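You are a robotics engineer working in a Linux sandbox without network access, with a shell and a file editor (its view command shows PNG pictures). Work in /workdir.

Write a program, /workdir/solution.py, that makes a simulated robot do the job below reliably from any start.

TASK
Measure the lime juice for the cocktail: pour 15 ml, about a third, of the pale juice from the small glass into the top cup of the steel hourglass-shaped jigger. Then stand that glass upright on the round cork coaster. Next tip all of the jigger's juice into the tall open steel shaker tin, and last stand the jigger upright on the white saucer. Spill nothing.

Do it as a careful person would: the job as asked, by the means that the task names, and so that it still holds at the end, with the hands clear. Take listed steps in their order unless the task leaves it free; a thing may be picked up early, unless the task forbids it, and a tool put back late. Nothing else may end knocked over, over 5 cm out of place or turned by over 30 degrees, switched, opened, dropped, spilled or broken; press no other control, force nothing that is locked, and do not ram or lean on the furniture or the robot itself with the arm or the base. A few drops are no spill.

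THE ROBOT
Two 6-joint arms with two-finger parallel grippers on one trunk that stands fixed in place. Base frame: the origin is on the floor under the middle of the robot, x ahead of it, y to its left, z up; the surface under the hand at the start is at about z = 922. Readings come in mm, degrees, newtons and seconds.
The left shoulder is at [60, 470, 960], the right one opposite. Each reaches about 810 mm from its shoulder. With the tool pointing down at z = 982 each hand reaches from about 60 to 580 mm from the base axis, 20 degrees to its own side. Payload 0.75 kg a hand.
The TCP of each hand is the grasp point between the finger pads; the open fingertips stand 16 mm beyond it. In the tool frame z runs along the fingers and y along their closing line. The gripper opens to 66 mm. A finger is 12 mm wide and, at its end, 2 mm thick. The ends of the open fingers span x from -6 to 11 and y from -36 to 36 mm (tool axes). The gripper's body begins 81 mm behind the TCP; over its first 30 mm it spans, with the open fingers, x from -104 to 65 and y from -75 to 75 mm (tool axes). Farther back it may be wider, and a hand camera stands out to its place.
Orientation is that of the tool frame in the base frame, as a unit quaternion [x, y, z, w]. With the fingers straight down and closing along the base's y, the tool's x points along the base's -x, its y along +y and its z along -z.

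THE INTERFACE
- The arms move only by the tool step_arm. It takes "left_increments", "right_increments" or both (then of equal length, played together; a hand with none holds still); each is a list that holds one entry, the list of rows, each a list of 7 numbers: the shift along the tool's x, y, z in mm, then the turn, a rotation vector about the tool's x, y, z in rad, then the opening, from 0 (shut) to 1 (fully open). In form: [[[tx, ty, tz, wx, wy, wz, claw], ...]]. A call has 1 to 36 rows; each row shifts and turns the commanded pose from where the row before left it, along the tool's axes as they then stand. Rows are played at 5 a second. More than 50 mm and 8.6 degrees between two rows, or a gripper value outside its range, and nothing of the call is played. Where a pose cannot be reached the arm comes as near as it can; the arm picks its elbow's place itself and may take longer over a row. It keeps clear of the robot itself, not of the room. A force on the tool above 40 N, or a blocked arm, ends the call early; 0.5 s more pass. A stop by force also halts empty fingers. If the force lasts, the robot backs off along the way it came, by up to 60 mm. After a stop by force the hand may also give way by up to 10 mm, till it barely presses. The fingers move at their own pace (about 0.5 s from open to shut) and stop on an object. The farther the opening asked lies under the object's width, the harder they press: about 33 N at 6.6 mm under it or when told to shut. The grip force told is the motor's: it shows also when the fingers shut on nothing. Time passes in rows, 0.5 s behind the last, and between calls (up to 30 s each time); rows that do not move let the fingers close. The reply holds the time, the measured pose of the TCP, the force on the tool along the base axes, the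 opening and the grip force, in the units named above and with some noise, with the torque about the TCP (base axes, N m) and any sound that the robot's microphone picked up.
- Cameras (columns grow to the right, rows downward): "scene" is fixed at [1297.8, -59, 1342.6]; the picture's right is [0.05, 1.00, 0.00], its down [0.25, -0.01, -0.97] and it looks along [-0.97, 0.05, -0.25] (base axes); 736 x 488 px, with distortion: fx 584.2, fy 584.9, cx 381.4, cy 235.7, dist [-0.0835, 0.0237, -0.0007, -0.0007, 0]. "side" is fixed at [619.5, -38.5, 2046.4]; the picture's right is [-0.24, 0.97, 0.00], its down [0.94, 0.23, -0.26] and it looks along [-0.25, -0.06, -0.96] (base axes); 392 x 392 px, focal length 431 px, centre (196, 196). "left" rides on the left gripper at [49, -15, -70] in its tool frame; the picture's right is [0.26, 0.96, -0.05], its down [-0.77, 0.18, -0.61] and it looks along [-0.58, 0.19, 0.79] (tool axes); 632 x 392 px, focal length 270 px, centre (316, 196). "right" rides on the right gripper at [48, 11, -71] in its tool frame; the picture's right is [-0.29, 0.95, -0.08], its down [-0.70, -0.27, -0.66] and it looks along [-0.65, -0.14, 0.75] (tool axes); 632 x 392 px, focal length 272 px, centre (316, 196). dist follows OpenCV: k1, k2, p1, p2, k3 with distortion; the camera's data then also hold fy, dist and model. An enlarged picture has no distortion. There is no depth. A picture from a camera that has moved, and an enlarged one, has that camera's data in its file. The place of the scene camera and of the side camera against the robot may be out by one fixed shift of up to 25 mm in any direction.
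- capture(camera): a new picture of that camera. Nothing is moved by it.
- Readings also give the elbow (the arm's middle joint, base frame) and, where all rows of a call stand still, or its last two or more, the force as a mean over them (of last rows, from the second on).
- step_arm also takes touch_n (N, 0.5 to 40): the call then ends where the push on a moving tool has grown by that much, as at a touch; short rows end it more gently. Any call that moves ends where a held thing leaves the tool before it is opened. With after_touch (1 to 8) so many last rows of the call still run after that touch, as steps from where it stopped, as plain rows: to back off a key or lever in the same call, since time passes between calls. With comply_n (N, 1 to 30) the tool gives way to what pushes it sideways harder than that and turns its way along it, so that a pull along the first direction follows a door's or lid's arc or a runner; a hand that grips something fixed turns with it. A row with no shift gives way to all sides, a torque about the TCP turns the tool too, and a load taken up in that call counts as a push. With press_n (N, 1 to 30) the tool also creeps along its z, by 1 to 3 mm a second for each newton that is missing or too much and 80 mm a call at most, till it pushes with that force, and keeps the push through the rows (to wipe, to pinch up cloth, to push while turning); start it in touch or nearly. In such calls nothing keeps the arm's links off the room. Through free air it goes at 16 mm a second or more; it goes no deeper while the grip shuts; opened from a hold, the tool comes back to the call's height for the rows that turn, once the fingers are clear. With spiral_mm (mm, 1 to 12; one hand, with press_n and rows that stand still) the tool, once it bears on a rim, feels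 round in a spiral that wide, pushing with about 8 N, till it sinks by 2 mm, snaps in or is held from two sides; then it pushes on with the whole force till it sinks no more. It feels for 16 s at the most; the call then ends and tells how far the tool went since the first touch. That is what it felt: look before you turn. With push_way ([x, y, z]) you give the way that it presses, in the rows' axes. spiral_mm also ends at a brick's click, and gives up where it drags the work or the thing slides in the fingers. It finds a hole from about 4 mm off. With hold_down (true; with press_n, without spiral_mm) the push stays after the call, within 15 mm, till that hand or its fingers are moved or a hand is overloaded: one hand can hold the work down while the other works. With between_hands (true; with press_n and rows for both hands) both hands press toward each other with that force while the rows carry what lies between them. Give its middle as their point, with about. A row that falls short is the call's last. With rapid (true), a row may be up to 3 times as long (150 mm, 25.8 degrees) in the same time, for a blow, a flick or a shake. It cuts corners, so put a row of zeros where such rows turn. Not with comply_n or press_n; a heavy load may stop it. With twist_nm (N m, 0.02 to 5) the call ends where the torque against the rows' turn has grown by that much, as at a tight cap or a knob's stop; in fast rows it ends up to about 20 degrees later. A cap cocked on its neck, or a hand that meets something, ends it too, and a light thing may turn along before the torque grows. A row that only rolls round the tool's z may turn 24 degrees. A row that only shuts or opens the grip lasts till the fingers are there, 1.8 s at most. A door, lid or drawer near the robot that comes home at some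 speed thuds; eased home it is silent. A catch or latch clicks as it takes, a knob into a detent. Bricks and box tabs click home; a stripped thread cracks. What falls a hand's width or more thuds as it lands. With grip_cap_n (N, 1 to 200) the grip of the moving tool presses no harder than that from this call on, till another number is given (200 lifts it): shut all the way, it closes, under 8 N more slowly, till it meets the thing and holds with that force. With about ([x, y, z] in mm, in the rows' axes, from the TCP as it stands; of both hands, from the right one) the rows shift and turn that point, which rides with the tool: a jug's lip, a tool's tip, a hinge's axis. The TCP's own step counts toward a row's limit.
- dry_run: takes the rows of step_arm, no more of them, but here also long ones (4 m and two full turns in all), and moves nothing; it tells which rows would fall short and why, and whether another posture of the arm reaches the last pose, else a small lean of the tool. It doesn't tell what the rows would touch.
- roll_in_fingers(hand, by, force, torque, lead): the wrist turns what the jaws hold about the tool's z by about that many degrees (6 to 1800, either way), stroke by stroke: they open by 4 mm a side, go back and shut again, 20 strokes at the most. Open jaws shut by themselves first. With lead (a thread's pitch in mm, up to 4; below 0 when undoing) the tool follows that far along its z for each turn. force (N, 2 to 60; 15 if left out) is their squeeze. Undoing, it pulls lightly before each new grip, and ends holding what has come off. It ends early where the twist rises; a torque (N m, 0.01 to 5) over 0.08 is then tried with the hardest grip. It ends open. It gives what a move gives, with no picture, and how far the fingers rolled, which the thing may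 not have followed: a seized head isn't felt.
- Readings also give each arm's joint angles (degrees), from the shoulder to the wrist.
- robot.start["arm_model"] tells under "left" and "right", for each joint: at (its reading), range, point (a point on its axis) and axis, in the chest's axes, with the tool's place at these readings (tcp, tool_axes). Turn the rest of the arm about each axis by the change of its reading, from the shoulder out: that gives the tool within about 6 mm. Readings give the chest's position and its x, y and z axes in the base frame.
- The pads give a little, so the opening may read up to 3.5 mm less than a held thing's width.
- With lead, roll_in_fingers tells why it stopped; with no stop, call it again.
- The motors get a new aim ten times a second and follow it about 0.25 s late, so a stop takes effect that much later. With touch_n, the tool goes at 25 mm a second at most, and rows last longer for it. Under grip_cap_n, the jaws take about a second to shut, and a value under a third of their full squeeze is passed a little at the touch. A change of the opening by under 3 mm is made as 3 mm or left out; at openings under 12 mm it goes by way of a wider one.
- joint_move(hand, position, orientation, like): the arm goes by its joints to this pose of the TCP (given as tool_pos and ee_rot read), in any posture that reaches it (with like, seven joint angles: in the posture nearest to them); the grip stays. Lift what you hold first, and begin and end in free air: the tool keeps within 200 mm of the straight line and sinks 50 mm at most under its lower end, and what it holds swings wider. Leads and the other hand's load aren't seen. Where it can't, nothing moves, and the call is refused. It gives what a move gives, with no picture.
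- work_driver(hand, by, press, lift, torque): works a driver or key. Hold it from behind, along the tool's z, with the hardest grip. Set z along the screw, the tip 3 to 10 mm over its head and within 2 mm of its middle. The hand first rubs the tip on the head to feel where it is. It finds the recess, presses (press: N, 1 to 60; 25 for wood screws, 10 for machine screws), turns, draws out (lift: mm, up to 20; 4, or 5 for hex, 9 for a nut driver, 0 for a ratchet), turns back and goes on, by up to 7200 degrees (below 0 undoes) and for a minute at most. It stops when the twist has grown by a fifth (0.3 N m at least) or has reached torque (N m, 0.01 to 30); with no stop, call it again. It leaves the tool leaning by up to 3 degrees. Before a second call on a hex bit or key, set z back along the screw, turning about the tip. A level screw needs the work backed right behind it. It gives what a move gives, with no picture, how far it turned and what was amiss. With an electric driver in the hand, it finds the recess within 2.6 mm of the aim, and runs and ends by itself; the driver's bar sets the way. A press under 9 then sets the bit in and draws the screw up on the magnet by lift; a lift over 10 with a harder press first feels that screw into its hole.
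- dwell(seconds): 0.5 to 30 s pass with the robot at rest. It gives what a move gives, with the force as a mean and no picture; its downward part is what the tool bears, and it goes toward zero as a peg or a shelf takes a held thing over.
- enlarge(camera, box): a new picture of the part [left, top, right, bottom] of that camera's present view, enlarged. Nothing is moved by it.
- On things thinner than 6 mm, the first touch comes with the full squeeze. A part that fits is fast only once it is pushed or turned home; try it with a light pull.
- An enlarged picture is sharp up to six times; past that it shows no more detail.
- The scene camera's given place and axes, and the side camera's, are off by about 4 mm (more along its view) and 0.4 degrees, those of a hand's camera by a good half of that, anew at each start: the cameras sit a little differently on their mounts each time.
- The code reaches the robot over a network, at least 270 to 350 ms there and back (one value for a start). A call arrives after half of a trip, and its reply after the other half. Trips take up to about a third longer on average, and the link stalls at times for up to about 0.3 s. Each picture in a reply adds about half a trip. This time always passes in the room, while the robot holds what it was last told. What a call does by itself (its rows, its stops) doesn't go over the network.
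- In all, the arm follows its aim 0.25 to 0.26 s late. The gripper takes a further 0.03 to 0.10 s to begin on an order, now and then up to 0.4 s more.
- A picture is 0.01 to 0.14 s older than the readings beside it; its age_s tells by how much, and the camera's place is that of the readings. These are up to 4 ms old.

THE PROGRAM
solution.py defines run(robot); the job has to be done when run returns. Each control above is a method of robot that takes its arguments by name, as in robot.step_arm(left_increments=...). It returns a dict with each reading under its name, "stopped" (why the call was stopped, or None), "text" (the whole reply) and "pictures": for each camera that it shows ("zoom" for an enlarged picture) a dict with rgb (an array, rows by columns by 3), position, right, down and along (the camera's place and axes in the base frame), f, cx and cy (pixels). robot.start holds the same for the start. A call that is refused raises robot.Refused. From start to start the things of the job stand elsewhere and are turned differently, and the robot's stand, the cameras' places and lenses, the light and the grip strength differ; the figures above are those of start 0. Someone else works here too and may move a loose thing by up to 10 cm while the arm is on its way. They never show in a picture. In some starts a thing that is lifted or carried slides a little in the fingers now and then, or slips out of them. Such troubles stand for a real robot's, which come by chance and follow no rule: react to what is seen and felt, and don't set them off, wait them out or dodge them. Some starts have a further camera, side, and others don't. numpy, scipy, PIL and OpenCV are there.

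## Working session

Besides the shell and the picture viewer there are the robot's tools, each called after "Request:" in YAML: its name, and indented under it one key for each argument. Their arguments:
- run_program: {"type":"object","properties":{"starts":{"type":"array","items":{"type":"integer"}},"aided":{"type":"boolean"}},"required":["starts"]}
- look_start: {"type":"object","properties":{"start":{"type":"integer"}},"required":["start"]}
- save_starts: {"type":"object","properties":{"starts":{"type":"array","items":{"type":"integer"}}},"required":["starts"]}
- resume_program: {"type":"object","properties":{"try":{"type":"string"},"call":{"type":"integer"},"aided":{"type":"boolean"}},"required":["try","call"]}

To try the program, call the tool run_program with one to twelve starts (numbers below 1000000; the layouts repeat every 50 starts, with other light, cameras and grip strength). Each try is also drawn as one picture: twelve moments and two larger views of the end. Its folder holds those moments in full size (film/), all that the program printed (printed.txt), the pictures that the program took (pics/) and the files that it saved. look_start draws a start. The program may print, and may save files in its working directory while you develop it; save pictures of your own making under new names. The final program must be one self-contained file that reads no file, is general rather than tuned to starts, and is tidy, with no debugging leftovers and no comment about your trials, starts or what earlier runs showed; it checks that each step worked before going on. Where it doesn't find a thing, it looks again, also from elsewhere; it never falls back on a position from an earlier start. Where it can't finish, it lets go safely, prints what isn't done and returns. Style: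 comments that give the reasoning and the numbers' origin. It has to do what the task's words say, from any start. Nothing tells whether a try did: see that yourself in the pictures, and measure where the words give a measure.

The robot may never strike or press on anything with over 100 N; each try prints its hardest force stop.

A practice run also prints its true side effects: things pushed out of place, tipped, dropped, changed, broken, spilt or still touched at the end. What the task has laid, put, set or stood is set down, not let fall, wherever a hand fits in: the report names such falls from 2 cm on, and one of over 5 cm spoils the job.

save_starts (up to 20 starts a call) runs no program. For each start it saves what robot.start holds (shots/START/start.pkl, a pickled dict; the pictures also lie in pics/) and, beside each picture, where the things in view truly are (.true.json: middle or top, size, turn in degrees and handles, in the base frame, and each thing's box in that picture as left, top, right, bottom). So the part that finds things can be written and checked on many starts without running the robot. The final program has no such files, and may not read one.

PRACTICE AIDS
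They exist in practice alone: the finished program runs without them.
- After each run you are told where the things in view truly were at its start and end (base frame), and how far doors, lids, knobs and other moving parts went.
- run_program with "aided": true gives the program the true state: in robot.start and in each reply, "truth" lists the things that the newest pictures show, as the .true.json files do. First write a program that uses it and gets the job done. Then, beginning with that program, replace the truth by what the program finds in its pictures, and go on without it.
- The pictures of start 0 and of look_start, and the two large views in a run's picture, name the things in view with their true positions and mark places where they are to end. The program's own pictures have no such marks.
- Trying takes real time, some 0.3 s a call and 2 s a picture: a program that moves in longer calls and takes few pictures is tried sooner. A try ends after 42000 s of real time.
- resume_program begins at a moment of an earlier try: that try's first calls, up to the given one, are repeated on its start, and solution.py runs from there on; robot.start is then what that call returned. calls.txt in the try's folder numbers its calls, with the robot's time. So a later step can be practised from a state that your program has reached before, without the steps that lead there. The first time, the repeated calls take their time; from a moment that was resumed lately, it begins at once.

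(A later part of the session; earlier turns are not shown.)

```bash
cd /workdir && cat parts/00_head.py parts/01_debug.py parts/10_geometry.py parts/20_vision.py
```

```text
"""Measure 15 ml of lime juice in the jigger and tip it into the shaker tin.

All things on the counter are turned shapes, so they are found by laying their outlines on the
edges in the pictures. The same fit corrects the cameras' places and the arms' joint readings.
One hand takes a vessel from the side and tips it by a roll of the wrist. The juice is dosed in a
short dash that is reckoned from its level in the glass, and the jigger is then read as a check.

Lengths are in mm, volumes in ml and angles in degrees, but rotation vectors are in rad.
"""
from collections import namedtuple
from contextlib import contextmanager, suppress
from copy import copy

import cv2
import numpy as np
from scipy.ndimage import distance_transform_edt
from scipy.optimize import least_squares
from scipy.sparse.csgraph import dijkstra
from scipy.spatial.transform import Rotation

import pickle as _pk, time as _tm
np.set_printoptions(linewidth=250, suppress=True, precision=1)
_N = [0]; _T0 = _tm.process_time()
def LOG(*a):
    print(f"[{_tm.process_time()-_T0:.0f}]", *[f"{x:.2f}" if isinstance(x, (float, np.floating)) else x for x in a], file=open("log.txt", "a"))
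def LOGMOVE(arm, n):
    r = arm.reply; s = arm.side
    snd = [l for l in r["text"].split("\n") if "sound" in l.lower() or "heard" in l.lower()]
    print(f"t{r['time']:.0f} {s[0]} n{n} tcp", arm.tool.p, "q", arm.readings.round(), "lag", (arm.readings - arm.command), "F", r[s + "_contact_force"], "w", r[s + "_width"], r[s + "_grip_force"], r["stopped"] or "", snd or "", file=open("moves.txt", "a"))
    if r["stopped"] or snd: LOG("STOP/SOUND", r["time"], r["stopped"], snd)
def DRAW(v, things, s=1):
    im = cv2.resize((v.rgb[..., ::-1] * (.7 + .3 * v.shown[..., None]) + [60, 0, 0] * (1 - v.shown[..., None])).astype(np.uint8), None, fx=s, fy=s, interpolation=cv2.INTER_CUBIC)
    for th in things:
        for u in v.project(v.trace(th, things)[0]):
            if abs(u).max() < 5000: cv2.circle(im, tuple(int(k) for k in (((u + .5) * s - .5) * 16).round()), 12, (0, 0, 255), -1, cv2.LINE_AA, 4)
    return im
def SHOW(tag, v, things, **extra):
    _N[0] += 1; n = f"v{_N[0]:03d}_{tag}"
    cv2.imwrite(n + ".jpg", DRAW(v, things))
    _pk.dump(dict(png=cv2.imencode(".png", v.rgb)[1], f=v.f, cx=v.centre[0] + .5, cy=v.centre[1] + .5, p=v.camera.p, R=v.camera.R, shown=cv2.imencode(".png", v.shown)[1], things=[(t.kind, t.p, t.R, t.size) for t in things], **extra), open(n + ".pkl", "wb"))
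    return n
def CHECKPOINT(c, tag):
    fr = lambda f: None if f is None else (f.p, f.R)
    st = dict(pics={k: dict(p, rgb=p["rgb"].shape) for k, p in c.pictures.items()}, things=[(t.kind, t.p, t.R, t.size, t.level) for t in c.things], z=c.z, fixed={k: fr(v) for k, v in c.fixed.items()},
              arms={k: dict(errors=a.errors, sightings=[(s[0], fr(s[1]), *s[2:]) for s in a.sightings], lags=a.lags, senses=a.senses, command=a.command, opening=a.opening, mount=fr(a.mount), grip=fr(a.grip), load=a.load.kind if a.load else None) for k, a in c.arms.items()})
    _pk.dump(st, open(f"ck_{tag}.pkl", "wb")); LOG("CHECKPOINT", tag, c.robot.dwell(seconds=0.51)["time"])
def RESTORE(robot, blob):
    import base64
    st, pics = _pk.loads(base64.b64decode(blob)); c = Counter.__new__(Counter); c.robot = robot
    c.pictures = {k: dict(p, rgb=np.zeros(p["rgb"], np.uint8)) for k, p in pics.items()}; c.z = st["z"]; c.things = []
    for k, p, R, s, l in st["things"]:
        t = Thing(k, p, R); t.size = s; t.level = l; c.things.append(t)
    c.fixed = {k: Frame(*v) for k, v in st["fixed"].items()}; c.arms = {}
    robot.start["pictures"] = c.pictures
    for k, d in st["arms"].items():
        a = c.arms[k] = Arm(robot, k); a.__dict__.update(d)
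        a.mount = Frame(*d["mount"]); a.grip = d["grip"] and Frame(*d["grip"]); a.load = d["load"] and c[d["load"]]
        a.sightings = [(s[0], Frame(*s[1]), *s[2:]) for s in d["sightings"]]
    return c

_NAMES = {'glass': 'lime juice glass', 'jigger': 'jigger', 'tin': 'shaker tin', 'saucer': 'salt saucer', 'coaster': 'coaster'}
def TRUTH(c, tag=""):
    if "truth" not in c.robot.start: return LOG("  ", tag)
    tr = c.robot.capture(camera="scene")["truth"]; d = {}
    for k, n in _NAMES.items():
        for t in [t for t in tr if t["name"] == n][:1]:
            d[k[:3]] = (c[k].axis_point(.5) - t["centre"]) if "centre" in t else (c[k].p + 6 * Z - t["top"])
    m = np.median(list(d.values()), 0)
    LOG("  ", tag, *[f"TILT {t['tilt']} mine {c[k].tilt:.1f}" for k, n in _NAMES.items() for t in tr if t["name"] == n and c[k] not in c.standing], "mine-true", *[x for k, v in d.items() if length(v - m) > 1.8 for x in (k, v - m)])
STOP_AT = None

# ---------------------------------------------------------------------------------------------
# Geometry
# ---------------------------------------------------------------------------------------------

AXES = X, Y, Z = np.eye(3)
ORIGIN = np.zeros(3)


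def length(v):
    return np.linalg.norm(v, axis=-1)


def unit(v):
    return v / np.maximum(length(v), 1e-9)[..., None]


def turned(rotation_vector):
    v = np.asarray(rotation_vector, float)
    return Rotation.from_rotvec(v.reshape(-1, 3)).as_matrix().reshape(v.shape + (3,))


def about(axis, degrees):
    return turned(np.radians(degrees)[..., None] * axis)


def rotation_vector(matrix):
    return Rotation.from_matrix(matrix).as_rotvec()


def bearing(v):
    return np.degrees(np.arctan2(v[..., 1], v[..., 0]))


def wrapped(degrees):
    return (degrees + 180) % 360 - 180


def grid(*axes):
    return np.stack(np.meshgrid(*axes, indexing="ij"), -1).reshape(-1, len(axes)).astype(float)


def ring(z, radius, weight, step):
    """Points, tangents and weights along a level circle round the z axis."""
    a = np.linspace(0, 2 * np.pi, max(12, int(2 * np.pi * radius / step)), endpoint=False)
    return (np.c_[radius * np.cos(a), radius * np.sin(a), z + 0 * a],
            np.c_[-np.sin(a), np.cos(a), 0 * a], weight + 0 * a)


class Frame:
    """A place p with axes R. Both may have leading dimensions, to hold many frames at once."""

    def __init__(self, p=ORIGIN, R=AXES):
        self.p, self.R = np.array(p, float), np.array(R, float)

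    def __call__(self, points):
        return self.p + (self.R @ np.asarray(points, float)[..., None])[..., 0]

    def __matmul__(self, other):
        return Frame(self(other.p), self.R @ other.R)

    def local(self, points):
        return (points - self.p) @ self.R

    def inverse(self):
        return Frame(-self.p @ self.R, self.R.T)

    def place(self, other):
        self.p, self.R = other.p, other.R

    def move(self, shift, turn, centre):
        self.p = centre + turned(turn) @ (self.p - centre) + shift
        self.R = turned(turn) @ self.R


class Shape:
    """A turned shape.

    wall: (height, radius) of its outer side. rings: (height, radius, weight) of the circles that
    show as edges; inner: the same for those that its own wall doesn't hide.
    """
    ROOM = 100  # distances from the shape are tabled this far out

    def __init__(self, wall, rings, inner=(), clear=False, keep_out=None):
        self.z, self.r = np.array(wall, float).T
        self.rings, self.inner, self.clear = list(rings), list(inner), clear
        self.height, self.radius = self.z[-1], self.r.max()
        z, r = np.array(keep_out or wall, float).T
        rows = np.interp(np.arange(z[-1] + self.ROOM), z, r, right=-1)
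        solid = np.arange(r.max() + self.ROOM) <= rows[:, None]
        self.distances = distance_transform_edt(~solid) - distance_transform_edt(solid)

    def distance(self, radius, z):
        rows, columns = self.distances.shape
        return self.distances[np.clip(z, 0, rows - 1).astype(int),
                              np.clip(radius, 0, columns - 1).astype(int)]

    def hides(self, points, eye, margin=-0.3):
        """Which of the points the shape hides from the eye."""
        ray = unit(eye - points)
        middle = ((Z * self.height / 2 - points) * ray).sum(1)
        steps = middle[:, None] + np.linspace(-1, 1, 41) * np.hypot(self.height / 2, self.radius)
        under_rim = (self.height - 0.5 - points[:, 2]) / np.maximum(ray[:, 2], 1e-3)
        steps = np.maximum(np.c_[steps, under_rim], 3)
        x, y, z = np.moveaxis(points[:, None] + steps[..., None] * ray[:, None], -1, 0)
        inside = np.hypot(x, y) < np.interp(z, self.z, self.r + margin, -1, -1)
        return (inside & (steps < length(eye - points)[:, None])).any(1)

    def outline(self, eye, step):
        """The edges that are seen from the eye, each as points, tangents and weights."""
        parts = [ring(*r, step) for r in self.rings]
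        z = np.arange(step / 2, self.height - 0.1, step)
        r = np.interp(z, self.z, self.r)
        slope = (np.interp(z + 0.1, self.z, self.r) - r) / 0.1
        # The wall turns out of sight where the angle from the eye's side has this cosine.
        cosine = (r + slope * (eye[2] - z)) / (length(eye[:2]) + 1e-6)
        z, r, slope, cosine = np.array([z, r, slope, cosine])[:, abs(cosine) < 0.97]
        for side in (1, -1):
            a = np.arctan2(eye[1], eye[0]) + side * np.arccos(cosine)
            out = np.c_[np.cos(a), np.sin(a), 0 * a]
            parts.append((out * r[:, None] + Z * z[:, None], out * slope[:, None] + Z, 1 + 0 * z))
        points, tangents, weights = map(np.concatenate, zip(*parts))
        seen = ~self.hides(points, eye)
        inner = [ring(*r, step) for r in self.inner]
        return [(points[seen], tangents[seen], weights[seen])] + inner


# The shapes were measured in enlarged pictures. Each thing's size is fitted anew in the survey.
MEZCAL = [(0, 39), (4, 40), (200, 40), (225, 34), (250, 17), (265, 15), (350, 15)]
SHAPES = {
    "glass": Shape([(0, 22.1), (26, 28.6), (33, 29.35), (42, 29.2), (61, 28.3), (72.3, 27.3)],
                   [(2.5, 22.7, 1.2)], [(72.1, 26.9, 1.2)], clear=True),
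    "jigger": Shape([(0, 22.6), (73, 7.7), (77, 8.2), (121.6, 22)],
                    [(121.4, 21.9, 1.5), (77, 8.7, 1.5), (0.1, 22.6, 1)]),
    "tin": Shape([(0, 31), (4, 32.3), (20, 33.4), (138, 42.6), (166, 43)],
                 [(165.6, 43, 1.5), (150.5, 45.2, 0.7), (0.1, 31, 0.7)]),
    "saucer": Shape([(0, 35), (18.5, 75)], [(18.5, 75, 1)], [(6, 31, 0.6), (5.7, 34, 0.6)]),
    "coaster": Shape([(0, 48.5), (6, 48.5)], [(6, 48.3, 0.8), (0, 48.5, 0.8)]),
    "shaker lid": Shape([(0, 46.5), (33, 45.7), (42, 42), (55, 28.5), (95, 29)],
                        [(95, 29, 1.5), (55.8, 28.5, 0.7), (37, 44.1, 0.7), (0, 46.5, 1)]),
    "martini glass": Shape([(0, 36), (3, 36), (10, 7), (85, 7), (165, 55)],
                           [(165, 54.5, 1.5)], [(2, 36, 0.7)], clear=True,
                           keep_out=[(0, 37), (8, 37), (15, 16), (90, 16), (165, 56)]),
    "liqueur bottle": Shape([(0, 44), (6, 46.5), (120, 49), (145, 44), (165, 30), (180, 14.5),
                             (218, 13)], [(218, 13, 1), (1, 45, 1)]),
    # Its pourer, 65 mm tall, may point any way.
    "mezcal bottle": Shape(MEZCAL, [(350, 15, 1), (1, 39.5, 1)],
                           keep_out=MEZCAL + [(380, 17), (416, 25)]),
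    "bottle cap": Shape([(0, 15.7), (24, 15.7)], [(24, 15.2, 1.5), (0, 15.7, 1)]),
}
ON_COUNTER = list(SHAPES) + ["martini glass"]  # there are two of those
OF_THE_JOB = ("glass", "jigger", "tin", "saucer", "coaster")
# (height, radius) of the inner walls of the glass and of the jigger's top cup
HOLLOWS = {"glass": np.array([(4.5, 21.9), (26, 27.4), (34, 28.2), (61, 27.3), (72.3, 26.4)]).T,
           "jigger": np.array([(77, 7.4), (121.6, 21.4)]).T}


class Thing(Frame):
    """A thing of a known kind; its origin is the middle of its foot."""

    def __init__(self, kind, p, R=AXES):
        super().__init__(p, R)
        self.kind, self.shape, self.size = kind, SHAPES[kind], 1.0
        # Cork is too speckled for edges of brightness, but it is yellower than the counter.
        self.by_hue = kind == "coaster"
        # The juice's edge shows through the glass. 45 ml (15 ml are a third) stand this high.
        self.level = 27.0 if kind == "glass" else None

    @property
    def tilt(self):
        return np.degrees(np.arccos(min(self.R[2, 2], 1)))

    def axis_point(self, share):
        return self(Z * share * self.size * self.shape.height)

    def outline(self, eye, step):
        parts = self.shape.outline(self.local(eye) / self.size, step)
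        if self.level and self.tilt < 20:
            juice = ring(self.level, np.interp(self.level, *HOLLOWS[self.kind]), 1, step)
            for vectors in juice[:2]:  # it stays level in a glass that leans
                vectors[:, 2] -= vectors[:, :2] @ self.R[2, :2] / self.R[2, 2]
            parts.append(juice)
        points, tangents, weights = map(np.concatenate, zip(*parts))
        return self(points * self.size), tangents @ self.R.T, weights

    def hides(self, points, eye, margin=-0.3):
        ray, to_middle = unit(eye - points), self.axis_point(0.5) - points
        bound = np.hypot(self.shape.height / 2, self.shape.radius) + abs(margin)
        hidden = length(np.cross(ray, to_middle)) < bound
        if hidden.any():
            hidden[hidden] = self.shape.hides(self.local(points[hidden]) / self.size,
                                              self.local(eye) / self.size, margin)
        return hidden

    def distance(self, points):
        """How far the points are from the thing as it stands upright."""
        x, y, z = np.moveaxis(points - self.p, -1, 0) / self.size
        return self.size * self.shape.distance(np.hypot(x, y), z)


class OpenFingers(Frame):
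    """The edges of the open fingers that a hand camera sees against the room, in tool axes."""
    EDGES = np.array([[(8.1, 36.5, 15.3), (17.3, 55.1, -28.8)],
                      [(7.9, 33.2, 16.9), (-4.1, 33.2, 16.7)],
                      [(-2.7, 33.4, 14.5), (-25.7, 39.8, -49.3)]])
    by_hue = False

    def outline(self, eye, step):
        start, end = np.vstack([self.EDGES, self.EDGES * (1, -1, 1)]).swapaxes(0, 1)
        points = np.vstack([start + share * (end - start) for share in np.linspace(0.1, 0.9, 12)])
        return points, np.tile(unit(end - start), (12, 1)), np.ones(len(points))


# ---------------------------------------------------------------------------------------------
# Matching outlines to pictures
# ---------------------------------------------------------------------------------------------

def stated_camera(picture):
    axes = np.c_[picture["right"], picture["down"], picture["along"]]
    return Frame(picture["position"], Rotation.from_matrix(axes).as_matrix())


def joined(parts):
    """One picture from enlargements that run from its upper left to its lower right."""
    first, last = parts[0], parts[-1]

    def placing(part):
        k = first["f"] / part["f"]
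        return np.array([[k, 0, first["cx"] - 0.5 - k * (part["cx"] - 0.5)],
                         [0, k, first["cy"] - 0.5 - k * (part["cy"] - 0.5)]])

    width, height = (int(v + 0.5) for v in placing(last) @ (*last["rgb"].shape[1::-1], 1))
    rgb = np.zeros((height, width, 3), np.uint8)
    for part in parts:
        cv2.warpAffine(part["rgb"], placing(part), (width, height), rgb, cv2.INTER_LINEAR,
                       cv2.BORDER_TRANSPARENT)
    return dict(first, rgb=rgb)


def yellowness(rgb):
    """About 0 for grey and 0.3 for cork, in light and in shade."""
    return np.log(rgb + np.float32(20)) @ np.float32((0.3, 0.7, -1))


def edge_field(image, shown, softness):
    """The edges' directions as doubled angles, so that the sense of a contrast doesn't matter.

    Strength is taken against the neighbourhood and the grain: a faint glass rim then counts as
    much as a black bottle's side, in any light. The third layer tells what is not masked.
    """
    soft = cv2.GaussianBlur(image, (0, 0), softness)
    gx, gy = (np.atleast_3d(cv2.Scharr(soft, -1, *way)) / 32 for way in ((1, 0), (0, 1)))
    xx, yy, xy = (gx * gx).sum(2), (gy * gy).sum(2), (gx * gy).sum(2)
    energy = xx + yy
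    grain = 12 * np.percentile(energy, 25) + 0.01
    scale = energy / 2 + cv2.GaussianBlur(energy, (0, 0), 2.5) + grain
    return np.dstack([xx - yy, 2 * xy, scale]) * (shown / scale)[..., None]


class View:
    """A picture without distortion, and the frame of its camera (right, down, along)."""

    def __init__(self, picture, camera):
        self.rgb, self.f, self.camera = picture["rgb"], picture["f"], camera
        self.centre = np.array([picture["cx"], picture["cy"]]) - 0.5
        self.size = np.array(self.rgb.shape[1::-1])
        self.shown = np.ones(self.rgb.shape[:2], np.uint8)
        self.edges, self.reduced = {}, {1: self}

    def coarse(self, point):
        """The view at about 1.2 mm a pixel near the point, which suits a search in 3 mm steps."""
        k = 2 ** (np.clip(np.round(2 * np.log2(length(point - self.camera.p) / 1.2 / self.f)),
                          -4, 0) / 2)
        if k not in self.reduced:
            rgb, shown = (cv2.resize(image, None, fx=k, fy=k, interpolation=cv2.INTER_AREA)
                          for image in (self.rgb, self.shown))
            cx, cy = k * (self.centre + 0.5)
            self.reduced[k] = View(dict(rgb=rgb, f=k * self.f, cx=cx, cy=cy), self.camera)
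            self.reduced[k].shown = shown
        return self.reduced[k]

    def project(self, points):
        d = self.camera.local(points)
        return self.centre + self.f * d[..., :2] / np.maximum(d[..., 2:], 1)

    def mask(self, hulls=(), balls=()):
        """Blank out convex bodies, each given by its corners, and balls (x, y, z, radius)."""
        for corners in hulls:
            hull = cv2.convexHull(self.project(corners).astype(np.int32))
            cv2.fillConvexPoly(self.shown, hull, 0)
        for ball in balls:
            depth = self.camera.local(ball[:3])[2]
            if depth > 2 * ball[3]:
                middle = tuple(int(v) for v in self.project(ball[:3]))
                cv2.circle(self.shown, middle, int(ball[3] * self.f / depth), 0, -1)

    @staticmethod
    def read(image, pixels):
        pixels = pixels.astype(np.float32)
        return cv2.remap(image, pixels[..., 0], pixels[..., 1], cv2.INTER_LINEAR)

    def field(self, by_hue, blur=0):
        if (by_hue, blur) not in self.edges:
            if blur:
                field = cv2.GaussianBlur(self.field(by_hue), (0, 0), blur)
            elif by_hue:
                field = edge_field(12 * yellowness(self.rgb), self.shown, 1.4)
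            else:
                field = edge_field(np.sqrt(self.rgb + np.float32(10)), self.shown, 0.7)
            self.edges[by_hue, blur] = field
        return self.edges[by_hue, blur]

    def agreement(self, pixels, normals, by_hue=False, blur=0):
        """For rows of pixels: about 1 on an edge across the normal, and 1 where not masked."""
        cosine, sine, shown = np.moveaxis(self.read(self.field(by_hue, blur), pixels), -1, 0)
        u, v = normals.T
        return cosine * (u * u - v * v) + sine * (2 * u * v), shown

    def normals(self, points, tangents):
        along = self.project(points + tangents / 2) - self.project(points - tangents / 2)
        return unit(along)[:, ::-1] * (1, -1)

    def trace(self, thing, others=(), step=None):
        """Points of the thing's outline that the others leave in sight, normals and weights."""
        eye = self.camera.p
        step = step or max(2.5, 5 * length(thing.p - eye) / self.f)
        points, tangents, weights = thing.outline(eye, step)
        seen = self.camera.local(points)[:, 2] > 10
        for other in others:
            if other is not thing and not other.shape.clear:
                seen &= ~other.hides(points, eye)
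        points, tangents = points[seen], tangents[seen]
        foreshortening = length(np.cross(tangents, unit(points - eye)))
        return points, self.normals(points, tangents), weights[seen] * foreshortening

    def match(self, thing, others=(), shifts=ORIGIN[None], blur=0.8, step=5.0):
        """For each shift of the thing: mm of its outline that lie on edges, and mm in sight."""
        points, normals, weights = self.trace(thing, others, step)
        if not len(points):
            return np.zeros((2, len(shifts)))
        pixels = self.project(points + shifts[:, None])
        return np.array(self.agreement(pixels, normals, thing.by_hue, blur)) @ weights * step


def coarse(views, thing):
    return [view.coarse(thing.axis_point(0.5)) for view in views]


def evidence(views, thing, others=(), shifts=ORIGIN[None], blur=0.8):
    """Above 0 where the pictures speak for the thing: clutter alone matches up to a fifth."""
    matched, in_sight = sum(view.match(thing, others, shifts, blur) for view in views)
    return matched - 0.2 * in_sight


def matched_share(views, thing, others=()):
    """The share of the outline in sight that lies on edges; None if under 60 mm are in sight."""
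    matched, in_sight = sum(view.match(thing, others) for view in views)[:, 0]
    return matched / in_sight if in_sight > 60 else None


class Freedom:
    """One unknown of a fit. It shifts, turns or grows some frames; 1 is its expected size."""

    def __init__(self, frames, shift=ORIGIN, turn=ORIGIN, grow=0.0, centre=None):
        self.frames, self.shift, self.turn, self.grow = frames, shift, turn, grow
        self.pivot = ORIGIN if centre is None else frames[0].local(centre)

    def motion(self, points):
        arm = points - self.frames[0](self.pivot)
        return self.shift + np.cross(self.turn, arm) + self.grow * arm

    def apply(self, amount):
        centre = self.frames[0](self.pivot)
        for frame in self.frames:
            frame.move(amount * self.shift, amount * self.turn, centre)
            if self.grow:
                frame.size *= 1 + amount * self.grow


def shifts_of(frames, mm, axes=AXES):
    return [Freedom(frames, shift=mm * axis) for axis in axes]


def turns_of(frames, degrees, centre=None, axes=AXES):
    return [Freedom(frames, turn=np.radians(degrees) * axis, centre=centre) for axis in axes]


def fit(views, things, freedoms, others=(), reaches=(6, 4, 2.5, 1.5, 1.2)):
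    """Use the freedoms to draw the things' outlines on to the edges near them.

    Each round looks along the outlines' normals over a shorter reach (in pixels, or in half mm
    where that is more) and weighs every edge that it meets, so stray ones do little harm.
    """
    used = np.zeros(len(freedoms))
    steps = np.linspace(-3, 3, 49)
    for reach in reaches:
        rows = []
        for view in views:
            for thing in things:
                points, normals, weights = view.trace(thing, others)
                if len(points) < 5:
                    continue
                pixels = view.project(points)
                span = reach * max(1, view.f / 2 / length(points.mean(0) - view.camera.p))
                slopes = np.zeros((len(points), len(freedoms)))
                for k, freedom in enumerate(freedoms):
                    sense = (thing in freedom.frames) - (view.camera in freedom.frames)
                    if sense:
                        moved = view.project(points + 0.01 * sense * freedom.motion(points))
                        slopes[:, k] = ((moved - pixels) * normals).sum(1) / (0.01 * span)
                found, _ = view.agreement(pixels + span * steps[:, None, None] * normals, normals,
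                                          thing.by_hue)
                rows.append((slopes, np.maximum(found.T, 0) ** 3, weights))
        if not rows:
            return
        slopes, edges, weights = map(np.concatenate, zip(*rows))
        change = np.zeros(len(freedoms))
        for width in np.geomspace(1, 0.5, 10):
            pull = edges * np.exp(-0.5 * ((steps - (slopes @ change)[:, None]) / width) ** 2)
            aim, strength = pull @ steps / (pull.sum(1) + 1e-9), pull.max(1)
            weight = 0.5 * weights * strength / (strength + 0.15) / width ** 2
            change = np.linalg.solve(slopes.T @ (slopes * weight[:, None]) + np.eye(len(change)),
                                     slopes.T @ (weight * aim) - used)
        used += change
        for freedom, amount in zip(freedoms, change):
            freedom.apply(amount)


def swing_camera(view, things, degrees, centre):
    """Turn a camera about a centre, by up to so many degrees, to where it best sees the things."""
    points, normals, weights = map(np.concatenate,
                                   zip(*(view.trace(thing, things, 12) for thing in things)))
    pixels = view.project(points)
    near = (abs(pixels - view.size / 2) < 0.6 * view.size).all(1)
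    if not near.any():
        return
    points, normals, weights, pixels = points[near], normals[near], weights[near], pixels[near]
    slopes = np.array([(view.project(points - 0.001 * np.cross(axis, points - centre)) - pixels)
                       / 0.001 for axis in view.camera.R.T], np.float32)
    angles = np.radians(np.linspace(-degrees, degrees, 29))
    turns = grid(angles, angles, angles[::2]).astype(np.float32)
    blur = round(max(2.0, 0.7 * view.f * (angles[1] - angles[0])), 1)
    found, _ = view.agreement(pixels.astype(np.float32) + np.tensordot(turns, slopes, 1),
                              normals.astype(np.float32), blur=blur)
    view.camera.move(ORIGIN, view.camera.R @ turns[np.argmax(found @ weights)], centre)
```

```bash
cd /workdir && cat parts/25_survey.py parts/30_arm.py
```

```text
# ---------------------------------------------------------------------------------------------
# Finding the things
# ---------------------------------------------------------------------------------------------

COUNTER_Z = 922.0  # as told; the survey finds the true height
# The part of the counter that an arm can get at or brush against, in squares of 60 mm.
PATCHES = grid(np.arange(270, 830, 60), np.arange(-630, 631, 60))
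IN_PATCH = grid(np.arange(-30, 30, 3), np.arange(-30, 30, 3), [0])


def evidence_map(views, kind, z, patches=PATCHES, others=()):
    """Places all over the patches, and the evidence for a thing of that kind at each."""
    things = [Thing(kind, (x, y, z)) for x, y in patches]
    return (np.concatenate([thing.p + IN_PATCH for thing in things]),
            np.concatenate([evidence(views, thing, others, IN_PATCH, 1.2) for thing in things]))


def overlaps(kind, places, thing):
    """Where a thing of that kind would stand in the given thing, by more than 5 mm."""
    a, b = SHAPES[kind], thing.shape
    z = np.linspace(0, min(a.height, b.height), 12)
    least = (np.interp(z, a.z, a.r) + np.interp(z, b.z, b.r)).max()
    return length(places - thing.p) < least - 5


def find_things(views, z):
    """The likeliest layout: the surest things are placed first and keep the others out."""
    maps = {kind: evidence_map(views, kind, z) for kind in SHAPES}
    things, missing = [], list(ON_COUNTER)
    while missing:
        kind = max(missing, key=lambda k: maps[k][1].max())
        places, found = maps[kind]
        if found.max() < 10:
            break
        missing.remove(kind)
        things.append(Thing(kind, places[found.argmax()]))
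        for other, (places, found) in maps.items():
            found[overlaps(other, places, things[-1])] = -np.inf
    return things


class Doubt:
    """How far a camera's stated place may be out, and the point that it swings about."""

    def __init__(self, mm, degrees, swing, pivot=ORIGIN):
        self.mm, self.degrees, self.swing, self.pivot = mm, degrees, swing, pivot

    def freedoms(self, camera, load=None):
        frames = [camera, load] if load else [camera]
        return shifts_of(frames, self.mm) + turns_of(frames, self.degrees, camera(self.pivot))

    def align(self, view, things):
        """Bring the view's camera into line with things whose places are taken as known."""
        stated = Frame(view.camera.p, view.camera.R)
        if self.swing:
            swing_camera(view, things, self.swing, view.camera(self.pivot))
        if self.degrees < 0.5:
            # A camera that is well aimed but out of place: make a shift of the swing.
            middle = np.mean([thing.p for thing in things], 0)
            shift = middle - stated(view.camera.local(middle))
            view.camera.p, view.camera.R = stated.p + shift, stated.R
        fit([view], things, self.freedoms(view.camera), things)


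def adjust(doubts, things):
    """Fit the things' places and sizes, the counter's height and all cameras to each other."""
    freedoms = shifts_of(things, 15, [Z])
    for view, doubt in doubts.items():
        freedoms += doubt.freedoms(view.camera)
    for thing in things:
        # Glass bends the light at its edges, which would make it seem 2% larger than it is.
        grow = 0.001 if thing.shape.clear else 0.02
        freedoms += shifts_of([thing], 5, (X, Y)) + [Freedom([thing], grow=grow)]
    fit(list(doubts), things, freedoms, things)


def find_layout(doubts):
    """The things on the counter, from views that are each out by their doubt.

    The views disagree at first, so one alone gives a first guess and the others are brought into
    line with that. Other views and heights are tried till all things of the job show clearly.
    """
    views = list(doubts)
    stated = [(view.camera.p, view.camera.R) for view in views]
    layouts = []
    for z, first in [(COUNTER_Z + dz, view) for dz in (0, -20, 20) for view in views]:
        for view, place in zip(views, stated):
            view.camera.p, view.camera.R = place
        guess = find_things([first], z)[:7]
        if len(guess) < 3:
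            continue
        for view in views:
            if view is not first:
                doubts[view].align(view, guess)
        adjust(doubts, guess)
        agreeing = {view: doubts[view] for view in views
                    if sum(evidence([view], thing, guess) for thing in guess) > 100}
        LOG("guess", z, views.index(first), [t.kind[:3] for t in guess], np.ravel([sum(evidence([view], thing, guess) for thing in guess) for view in views]))  #D
        if len(agreeing) < 2:
            continue
        things = find_things(list(agreeing), guess[0].p[2])
        for view, place in zip(views, stated):
            if view not in agreeing:
                view.camera.p, view.camera.R = place
                doubts[view].align(view, things)
        adjust(doubts, things)
        clear = sum((matched_share(views, thing, things) or 0) > 0.3
                    for thing in things if thing.kind in OF_THE_JOB)
        layouts.append(((clear, sum(evidence(views, thing, things)[0] for thing in things)),
                        things, [(view.camera.p, view.camera.R) for view in views]))
        LOG("layout", layouts[-1][0])  #D
        if clear == len(OF_THE_JOB):
            break
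    if not layouts:
        raise Trouble("the things on the counter could not be made out")
    _, things, places = max(layouts, key=lambda layout: layout[0])
    # The first guess has passed its camera's error on to all: take out what they have in common.
    common = np.mean([p - stated_p for (p, _), (stated_p, _) in zip(places, stated)], 0)
    for view, (p, R) in zip(views, places):
        view.camera.p, view.camera.R = p - common, R
    for thing in things:
        thing.p -= common
    return things

# ---------------------------------------------------------------------------------------------
# The arms
# ---------------------------------------------------------------------------------------------

# From robot.start["arm_model"]. The upper arm is cranked: 300 mm up and 60 mm ahead.
UPPER_ARM, CRANK, FOREARM, HAND = 305.9, 11.31, 300.0, 199.7
FULL_OPENING = 66.0
# Reading less command for each joint while it turns down (first row) and up (second row):
# friction holds it back, and gravity draws the shoulder forward. Each move updates these.
LAGS = np.array([[0.12, 2.2, 0.4, 0.25, 0.3, 0.2], [-0.15, 0.4, -0.35, -0.25, -0.1, -0.25]])
# How far the readings may be out: six joints in degrees, then the shoulder's place in mm.
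ERROR_SIZES = np.array([1, 1.2, 1.2, 2, 2.5, 2, 12, 12, 12])
# Speeds in mm and degrees a second. At CARRYING, a stop within 0.2 s tilts the juice by 3 degrees.
TRAVELLING, CARRYING, CREEPING = (170, 36), (100, 25), (40, 12)


class Trouble(Exception):
    """A step did not work out; unseen is the thing that was not found, if that is why."""

    def __init__(self, text, unseen=None):
        super().__init__(text)
        self.unseen = unseen


class NoRoom(Trouble):
    """The arm can't do it with the hold that it has."""


def links(shoulder, q):
    """Elbow, wrist and tool frame at the joint angles q."""
    waist, upper, lower, roll, bend, twist = np.moveaxis(q, -1, 0)
    elbow = shoulder + UPPER_ARM * (about(Z, waist) @ about(Y, upper + CRANK))[..., 2]
    axes = about(Z, waist) @ about(Y, upper + lower)
    wrist = elbow + FOREARM * axes[..., 2]
    axes = axes @ about(Z, roll) @ about(Y, bend) @ about(Z, twist)
    return elbow, wrist, Frame(wrist + HAND * axes[..., 2], axes)


def joint_angles(shoulder, tool):
    """The inverse of links, with the elbow up. Beyond its reach the arm comes out straight."""
    x, y, z = np.moveaxis(tool(-HAND * Z) - shoulder, -1, 0)
    out, span = np.hypot(x, y), np.sqrt(x * x + y * y + z * z)
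    cosine = (UPPER_ARM ** 2 + span ** 2 - FOREARM ** 2) / (2 * UPPER_ARM * span)
    upper = np.arctan2(out, z) - np.arccos(np.clip(cosine, -1, 1))
    lower = np.arctan2(out - UPPER_ARM * np.sin(upper), z - UPPER_ARM * np.cos(upper))
    waist, upper, lower = np.degrees([np.arctan2(y, x), upper, lower])
    hand = (about(Z, waist) @ about(Y, lower)).swapaxes(-1, -2) @ tool.R
    wrist = np.degrees([np.arctan2(hand[..., 1, 2], hand[..., 0, 2]),
                        np.arccos(np.clip(hand[..., 2, 2], -1, 1)),
                        np.arctan2(hand[..., 2, 1], -hand[..., 2, 0])])
    return np.stack([waist, upper - CRANK, lower - upper + CRANK, *wrist], -1)


def hand_balls(opening, camera_y):
    """Balls (x, y, z, radius) that cover the hand, in tool axes. The fingers come first."""
    w = opening / 2
    finger = [(x, w + y, z, r) for xs, y, z, r in [((-1, 6), 1.5, 14, 3), ((-4, 7), 4, 4, 4.5),
                                                   ((-7, 7), 7, -8, 7), ((-9, 8), 10, -22, 9),
                                                   ((-13, 13), 14, -38, 11), ((-14, 14), 17, -60, 14)]
              for x in xs]
    body = [(0, y, -90, 20) for y in (-60, -30, 0, 30, 60)]  # the fingers' rail
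    body += [(52, camera_y, -80, 14), (30, camera_y, -88, 10), (-12, 0, -120, 36),
             (-62, 0, -120, 28), (-94, 0, -113, 28), (-8, 0, -165, 36)]
    return np.vstack([finger, np.multiply(finger, (1, -1, 1, 1)), body])


FINGER_BALLS, HAND_BALLS = 24, 36
# How far behind the wrist, how far aside, and radius: its motors, then a flat plate.
FOREARM_BALLS = np.array([(0, 0, 38), (45, 0, 36), (90, 0, 34), (130, 0, 34)]
                         + [(back, aside, 21) for back in range(165, 310, 35) for aside in (-21, 21)])


class Arm:
    """One arm. Its methods take and give true joint angles: the readings with errors removed."""

    def __init__(self, robot, side):
        self.robot, self.side, self.reply = robot, side, robot.start
        self.stated_shoulder = np.array([60, 470 if side == "left" else -470, 960.0])
        self.errors, self.sightings = np.zeros(9), []
        self.lags, self.senses = LAGS.copy(), np.zeros(6, int)
        self.command = self.readings - (0, 0.46, 0, 0, 0, 0)  # the shoulder's sag at rest
        self.opening = FULL_OPENING
        self.mount = self.stated_tool(self.readings).inverse() @ stated_camera(
            robot.start["pictures"][side])
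        self.load = self.grip = None  # the thing that is held, and its frame in tool axes

    @property
    def readings(self):
        """Joint angles from the tool's pose, which is read more finely than they are."""
        axes = Rotation.from_quat(self.reply[self.side + "_ee_rot"]).as_matrix()
        return joint_angles(self.stated_shoulder, Frame(self.reply[self.side + "_tool_pos"], axes))

    @property
    def width(self):
        return self.reply[self.side + "_width"]

    @property
    def joints(self):
        return self.readings + self.errors[:6]

    @property
    def shoulder(self):
        return self.stated_shoulder + self.errors[6:]

    @property
    def tool(self):
        return links(self.shoulder, self.joints)[2]

    def stated_tool(self, q):
        return links(self.stated_shoulder, q)[2]

    def solve(self, tool):
        return joint_angles(self.shoulder, tool)

    def balls(self, q, opening):
        """Centres and radii of balls that cover the hand, the forearm and the elbow."""
        elbow, wrist, tool = links(self.shoulder, q[..., None, :])
        hand = hand_balls(opening, self.mount.p[1])
        back, aside, radii = FOREARM_BALLS.T[..., None]
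        forearm = wrist + back * unit(elbow - wrist) + aside * about(Z, q[..., :1])[..., 1]
        return np.concatenate([tool(hand[:, :3]), forearm], -2), np.r_[hand[:, 3], radii[:, 0]]

    def calibrate(self, readings, camera, depth):
        """Learn the errors from where the hand camera was seen to be, by things at that depth.

        They change a little with the posture (2 mm, 0.4 degrees), so the last sighting leads.
        """
        self.sightings.append((readings, camera, depth * Z))

        def misfit(sizes):
            errors, parts = sizes * ERROR_SIZES, [sizes]
            for q, seen, point in self.sightings:
                told = links(self.stated_shoulder + errors[6:], q + errors[:6])[2] @ self.mount
                parts.append(np.r_[(told(point) - seen(point)) / 2,
                                   np.degrees(rotation_vector(told.R @ seen.R.T)) / 0.4])
            parts[-1] *= (8, 8, 8, 3, 3, 3)
            return np.concatenate(parts)

        self.errors = least_squares(misfit, self.errors / ERROR_SIZES).x * ERROR_SIZES
        LOG("  errors", self.errors, "last misfit", misfit(self.errors / ERROR_SIZES)[-6:] / (4, 4, 4, 7.5, 7.5, 7.5))  #D

    def play(self, commands, **options):
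        """Send joint commands, one for each row of step_arm."""
        tools = self.stated_tool(np.vstack([self.command, commands]))
        back = tools.R[:-1].swapaxes(1, 2)
        rows = np.c_[Frame(ORIGIN, back)(np.diff(tools.p, axis=0)),
                     rotation_vector(back @ tools.R[1:]),
                     np.full(len(back), self.opening / FULL_OPENING)]
        options[self.side + "_increments"] = [rows.round(6).tolist()]
        self.reply = self.robot.step_arm(**options)
        stopped = self.reply["stopped"]
        self.command = self.readings - self.lags.mean(0) if stopped else commands[-1]
        self.carry_along()
        LOGMOVE(self, len(rows))  #D
        if stopped:
            raise Trouble(f"the {self.side} arm was stopped: {stopped}")

    def carry_along(self):
        if self.load:
            self.load.place(self.tool @ self.grip)

    def set_opening(self, opening):
        self.opening = opening
        self.play(np.tile(self.command, (4, 1)))  # the fingers need up to 1 s

    def roll(self, twists):
        """Turn only the last joint, to one angle for each row. Friction holds the others still."""
        senses = (np.diff(np.r_[self.joints[5], twists]) > 0).astype(int)
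        commands = np.tile(self.command, (len(twists), 1))
        commands[:, 5] = twists - self.errors[5] - LAGS[senses, 5]
        # A row may roll by 24 degrees.
        self.play(np.vstack([np.linspace(a, b, int(abs(b[5] - a[5]) / 23) + 2)[1:]
                             for a, b in zip([self.command, *commands], commands)]))
        self.senses[5] = senses[-1]

    def lead(self, path):
        """Play the joint path row by row, each joint's command ahead of it by its lag."""
        commands, last = [], self.joints
        for q in path:
            turning = abs(q - last) > 0.08  # readings come in tenths of a degree
            self.senses = np.where(turning, q > last, self.senses)
            last = np.where(turning, q, last)
            commands.append(q - self.errors[:6] - self.lags[self.senses, range(6)])
        self.play(np.array(commands + commands[-1:]))
        self.lags[self.senses, range(6)] = self.readings - self.command
        self.lags = np.clip(self.lags, LAGS - 2, LAGS + 2)  # more than that is no friction

    def follow(self, path, speed):
        """Go along the joint path, starting and ending gently."""
        path = np.vstack([self.joints, path])
        tools = self.stated_tool(path)
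        turns = np.degrees(length(rotation_vector(tools.R[1:] @ tools.R[:-1].swapaxes(1, 2))))
        seconds = np.max([length(np.diff(tools.p, axis=0)) / speed[0], turns / speed[1],
                          abs(np.diff(path, axis=0)).max(1) / (1.5 * speed[1])], 0)
        rows = np.r_[0, np.cumsum(5 * seconds + 1e-6)]
        calls = int(rows[-1] / 31) + 1
        share = rows[-1] / calls
        count = int(share) + 4
        pace = np.minimum(np.minimum(np.arange(count), np.arange(count)[::-1]) + 0.5, 3)
        for call in range(calls):
            at = share * (call + np.cumsum(pace) / pace.sum())
            self.lead(np.transpose([np.interp(at, rows, angles) for angles in path.T]))

    def settle(self, q, within):
        """Close in on the joint angles till the TCP is within so many mm of its aim."""
        for _ in range(6):
            if length(self.tool.p - links(self.shoulder, q)[2].p) < within:
                return
            self.follow([q], CREEPING)

    def line(self, goal, speed=CREEPING, within=None):
        """Move the tool straight to a frame."""
        start, shares = self.tool, np.linspace(0, 1, 12)[1:, None]
        path = self.solve(Frame(start.p + shares * (goal.p - start.p),
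                                turned(shares * rotation_vector(goal.R @ start.R.T)) @ start.R))
        self.follow(path, speed)
        if within:
            self.settle(path[-1], within)


    def lower(self):
        """Let the load down till it stands, and stop pressing.

        Friction drowns the force, but the arm is soft (0.5 N a mm): it is enough to ask for 4 mm
        at a time, and to notice that three such steps together have not brought it down.
        """
        start, lags, heights = self.tool, self.lags, []
        down = self.solve(Frame(start.p - 10 * Z, start.R)) - self.joints
        senses = np.where(abs(down) > 0.2, down > 0, self.senses)
        for depth in range(4, 41, 4):
            q = self.solve(Frame(start.p - depth * Z, start.R))
            self.play(np.linspace(self.command, q - self.errors[:6] - lags[senses, range(6)], 3)[1:])
            heights.append(self.tool.p[2])
            if len(heights) > 3 and heights[-4] - heights[-1] < 3:
                break
        LOG("lower", np.array(heights) - start.p[2])  #D
        self.play(np.linspace(self.command, self.readings - lags.mean(0), 3))
```

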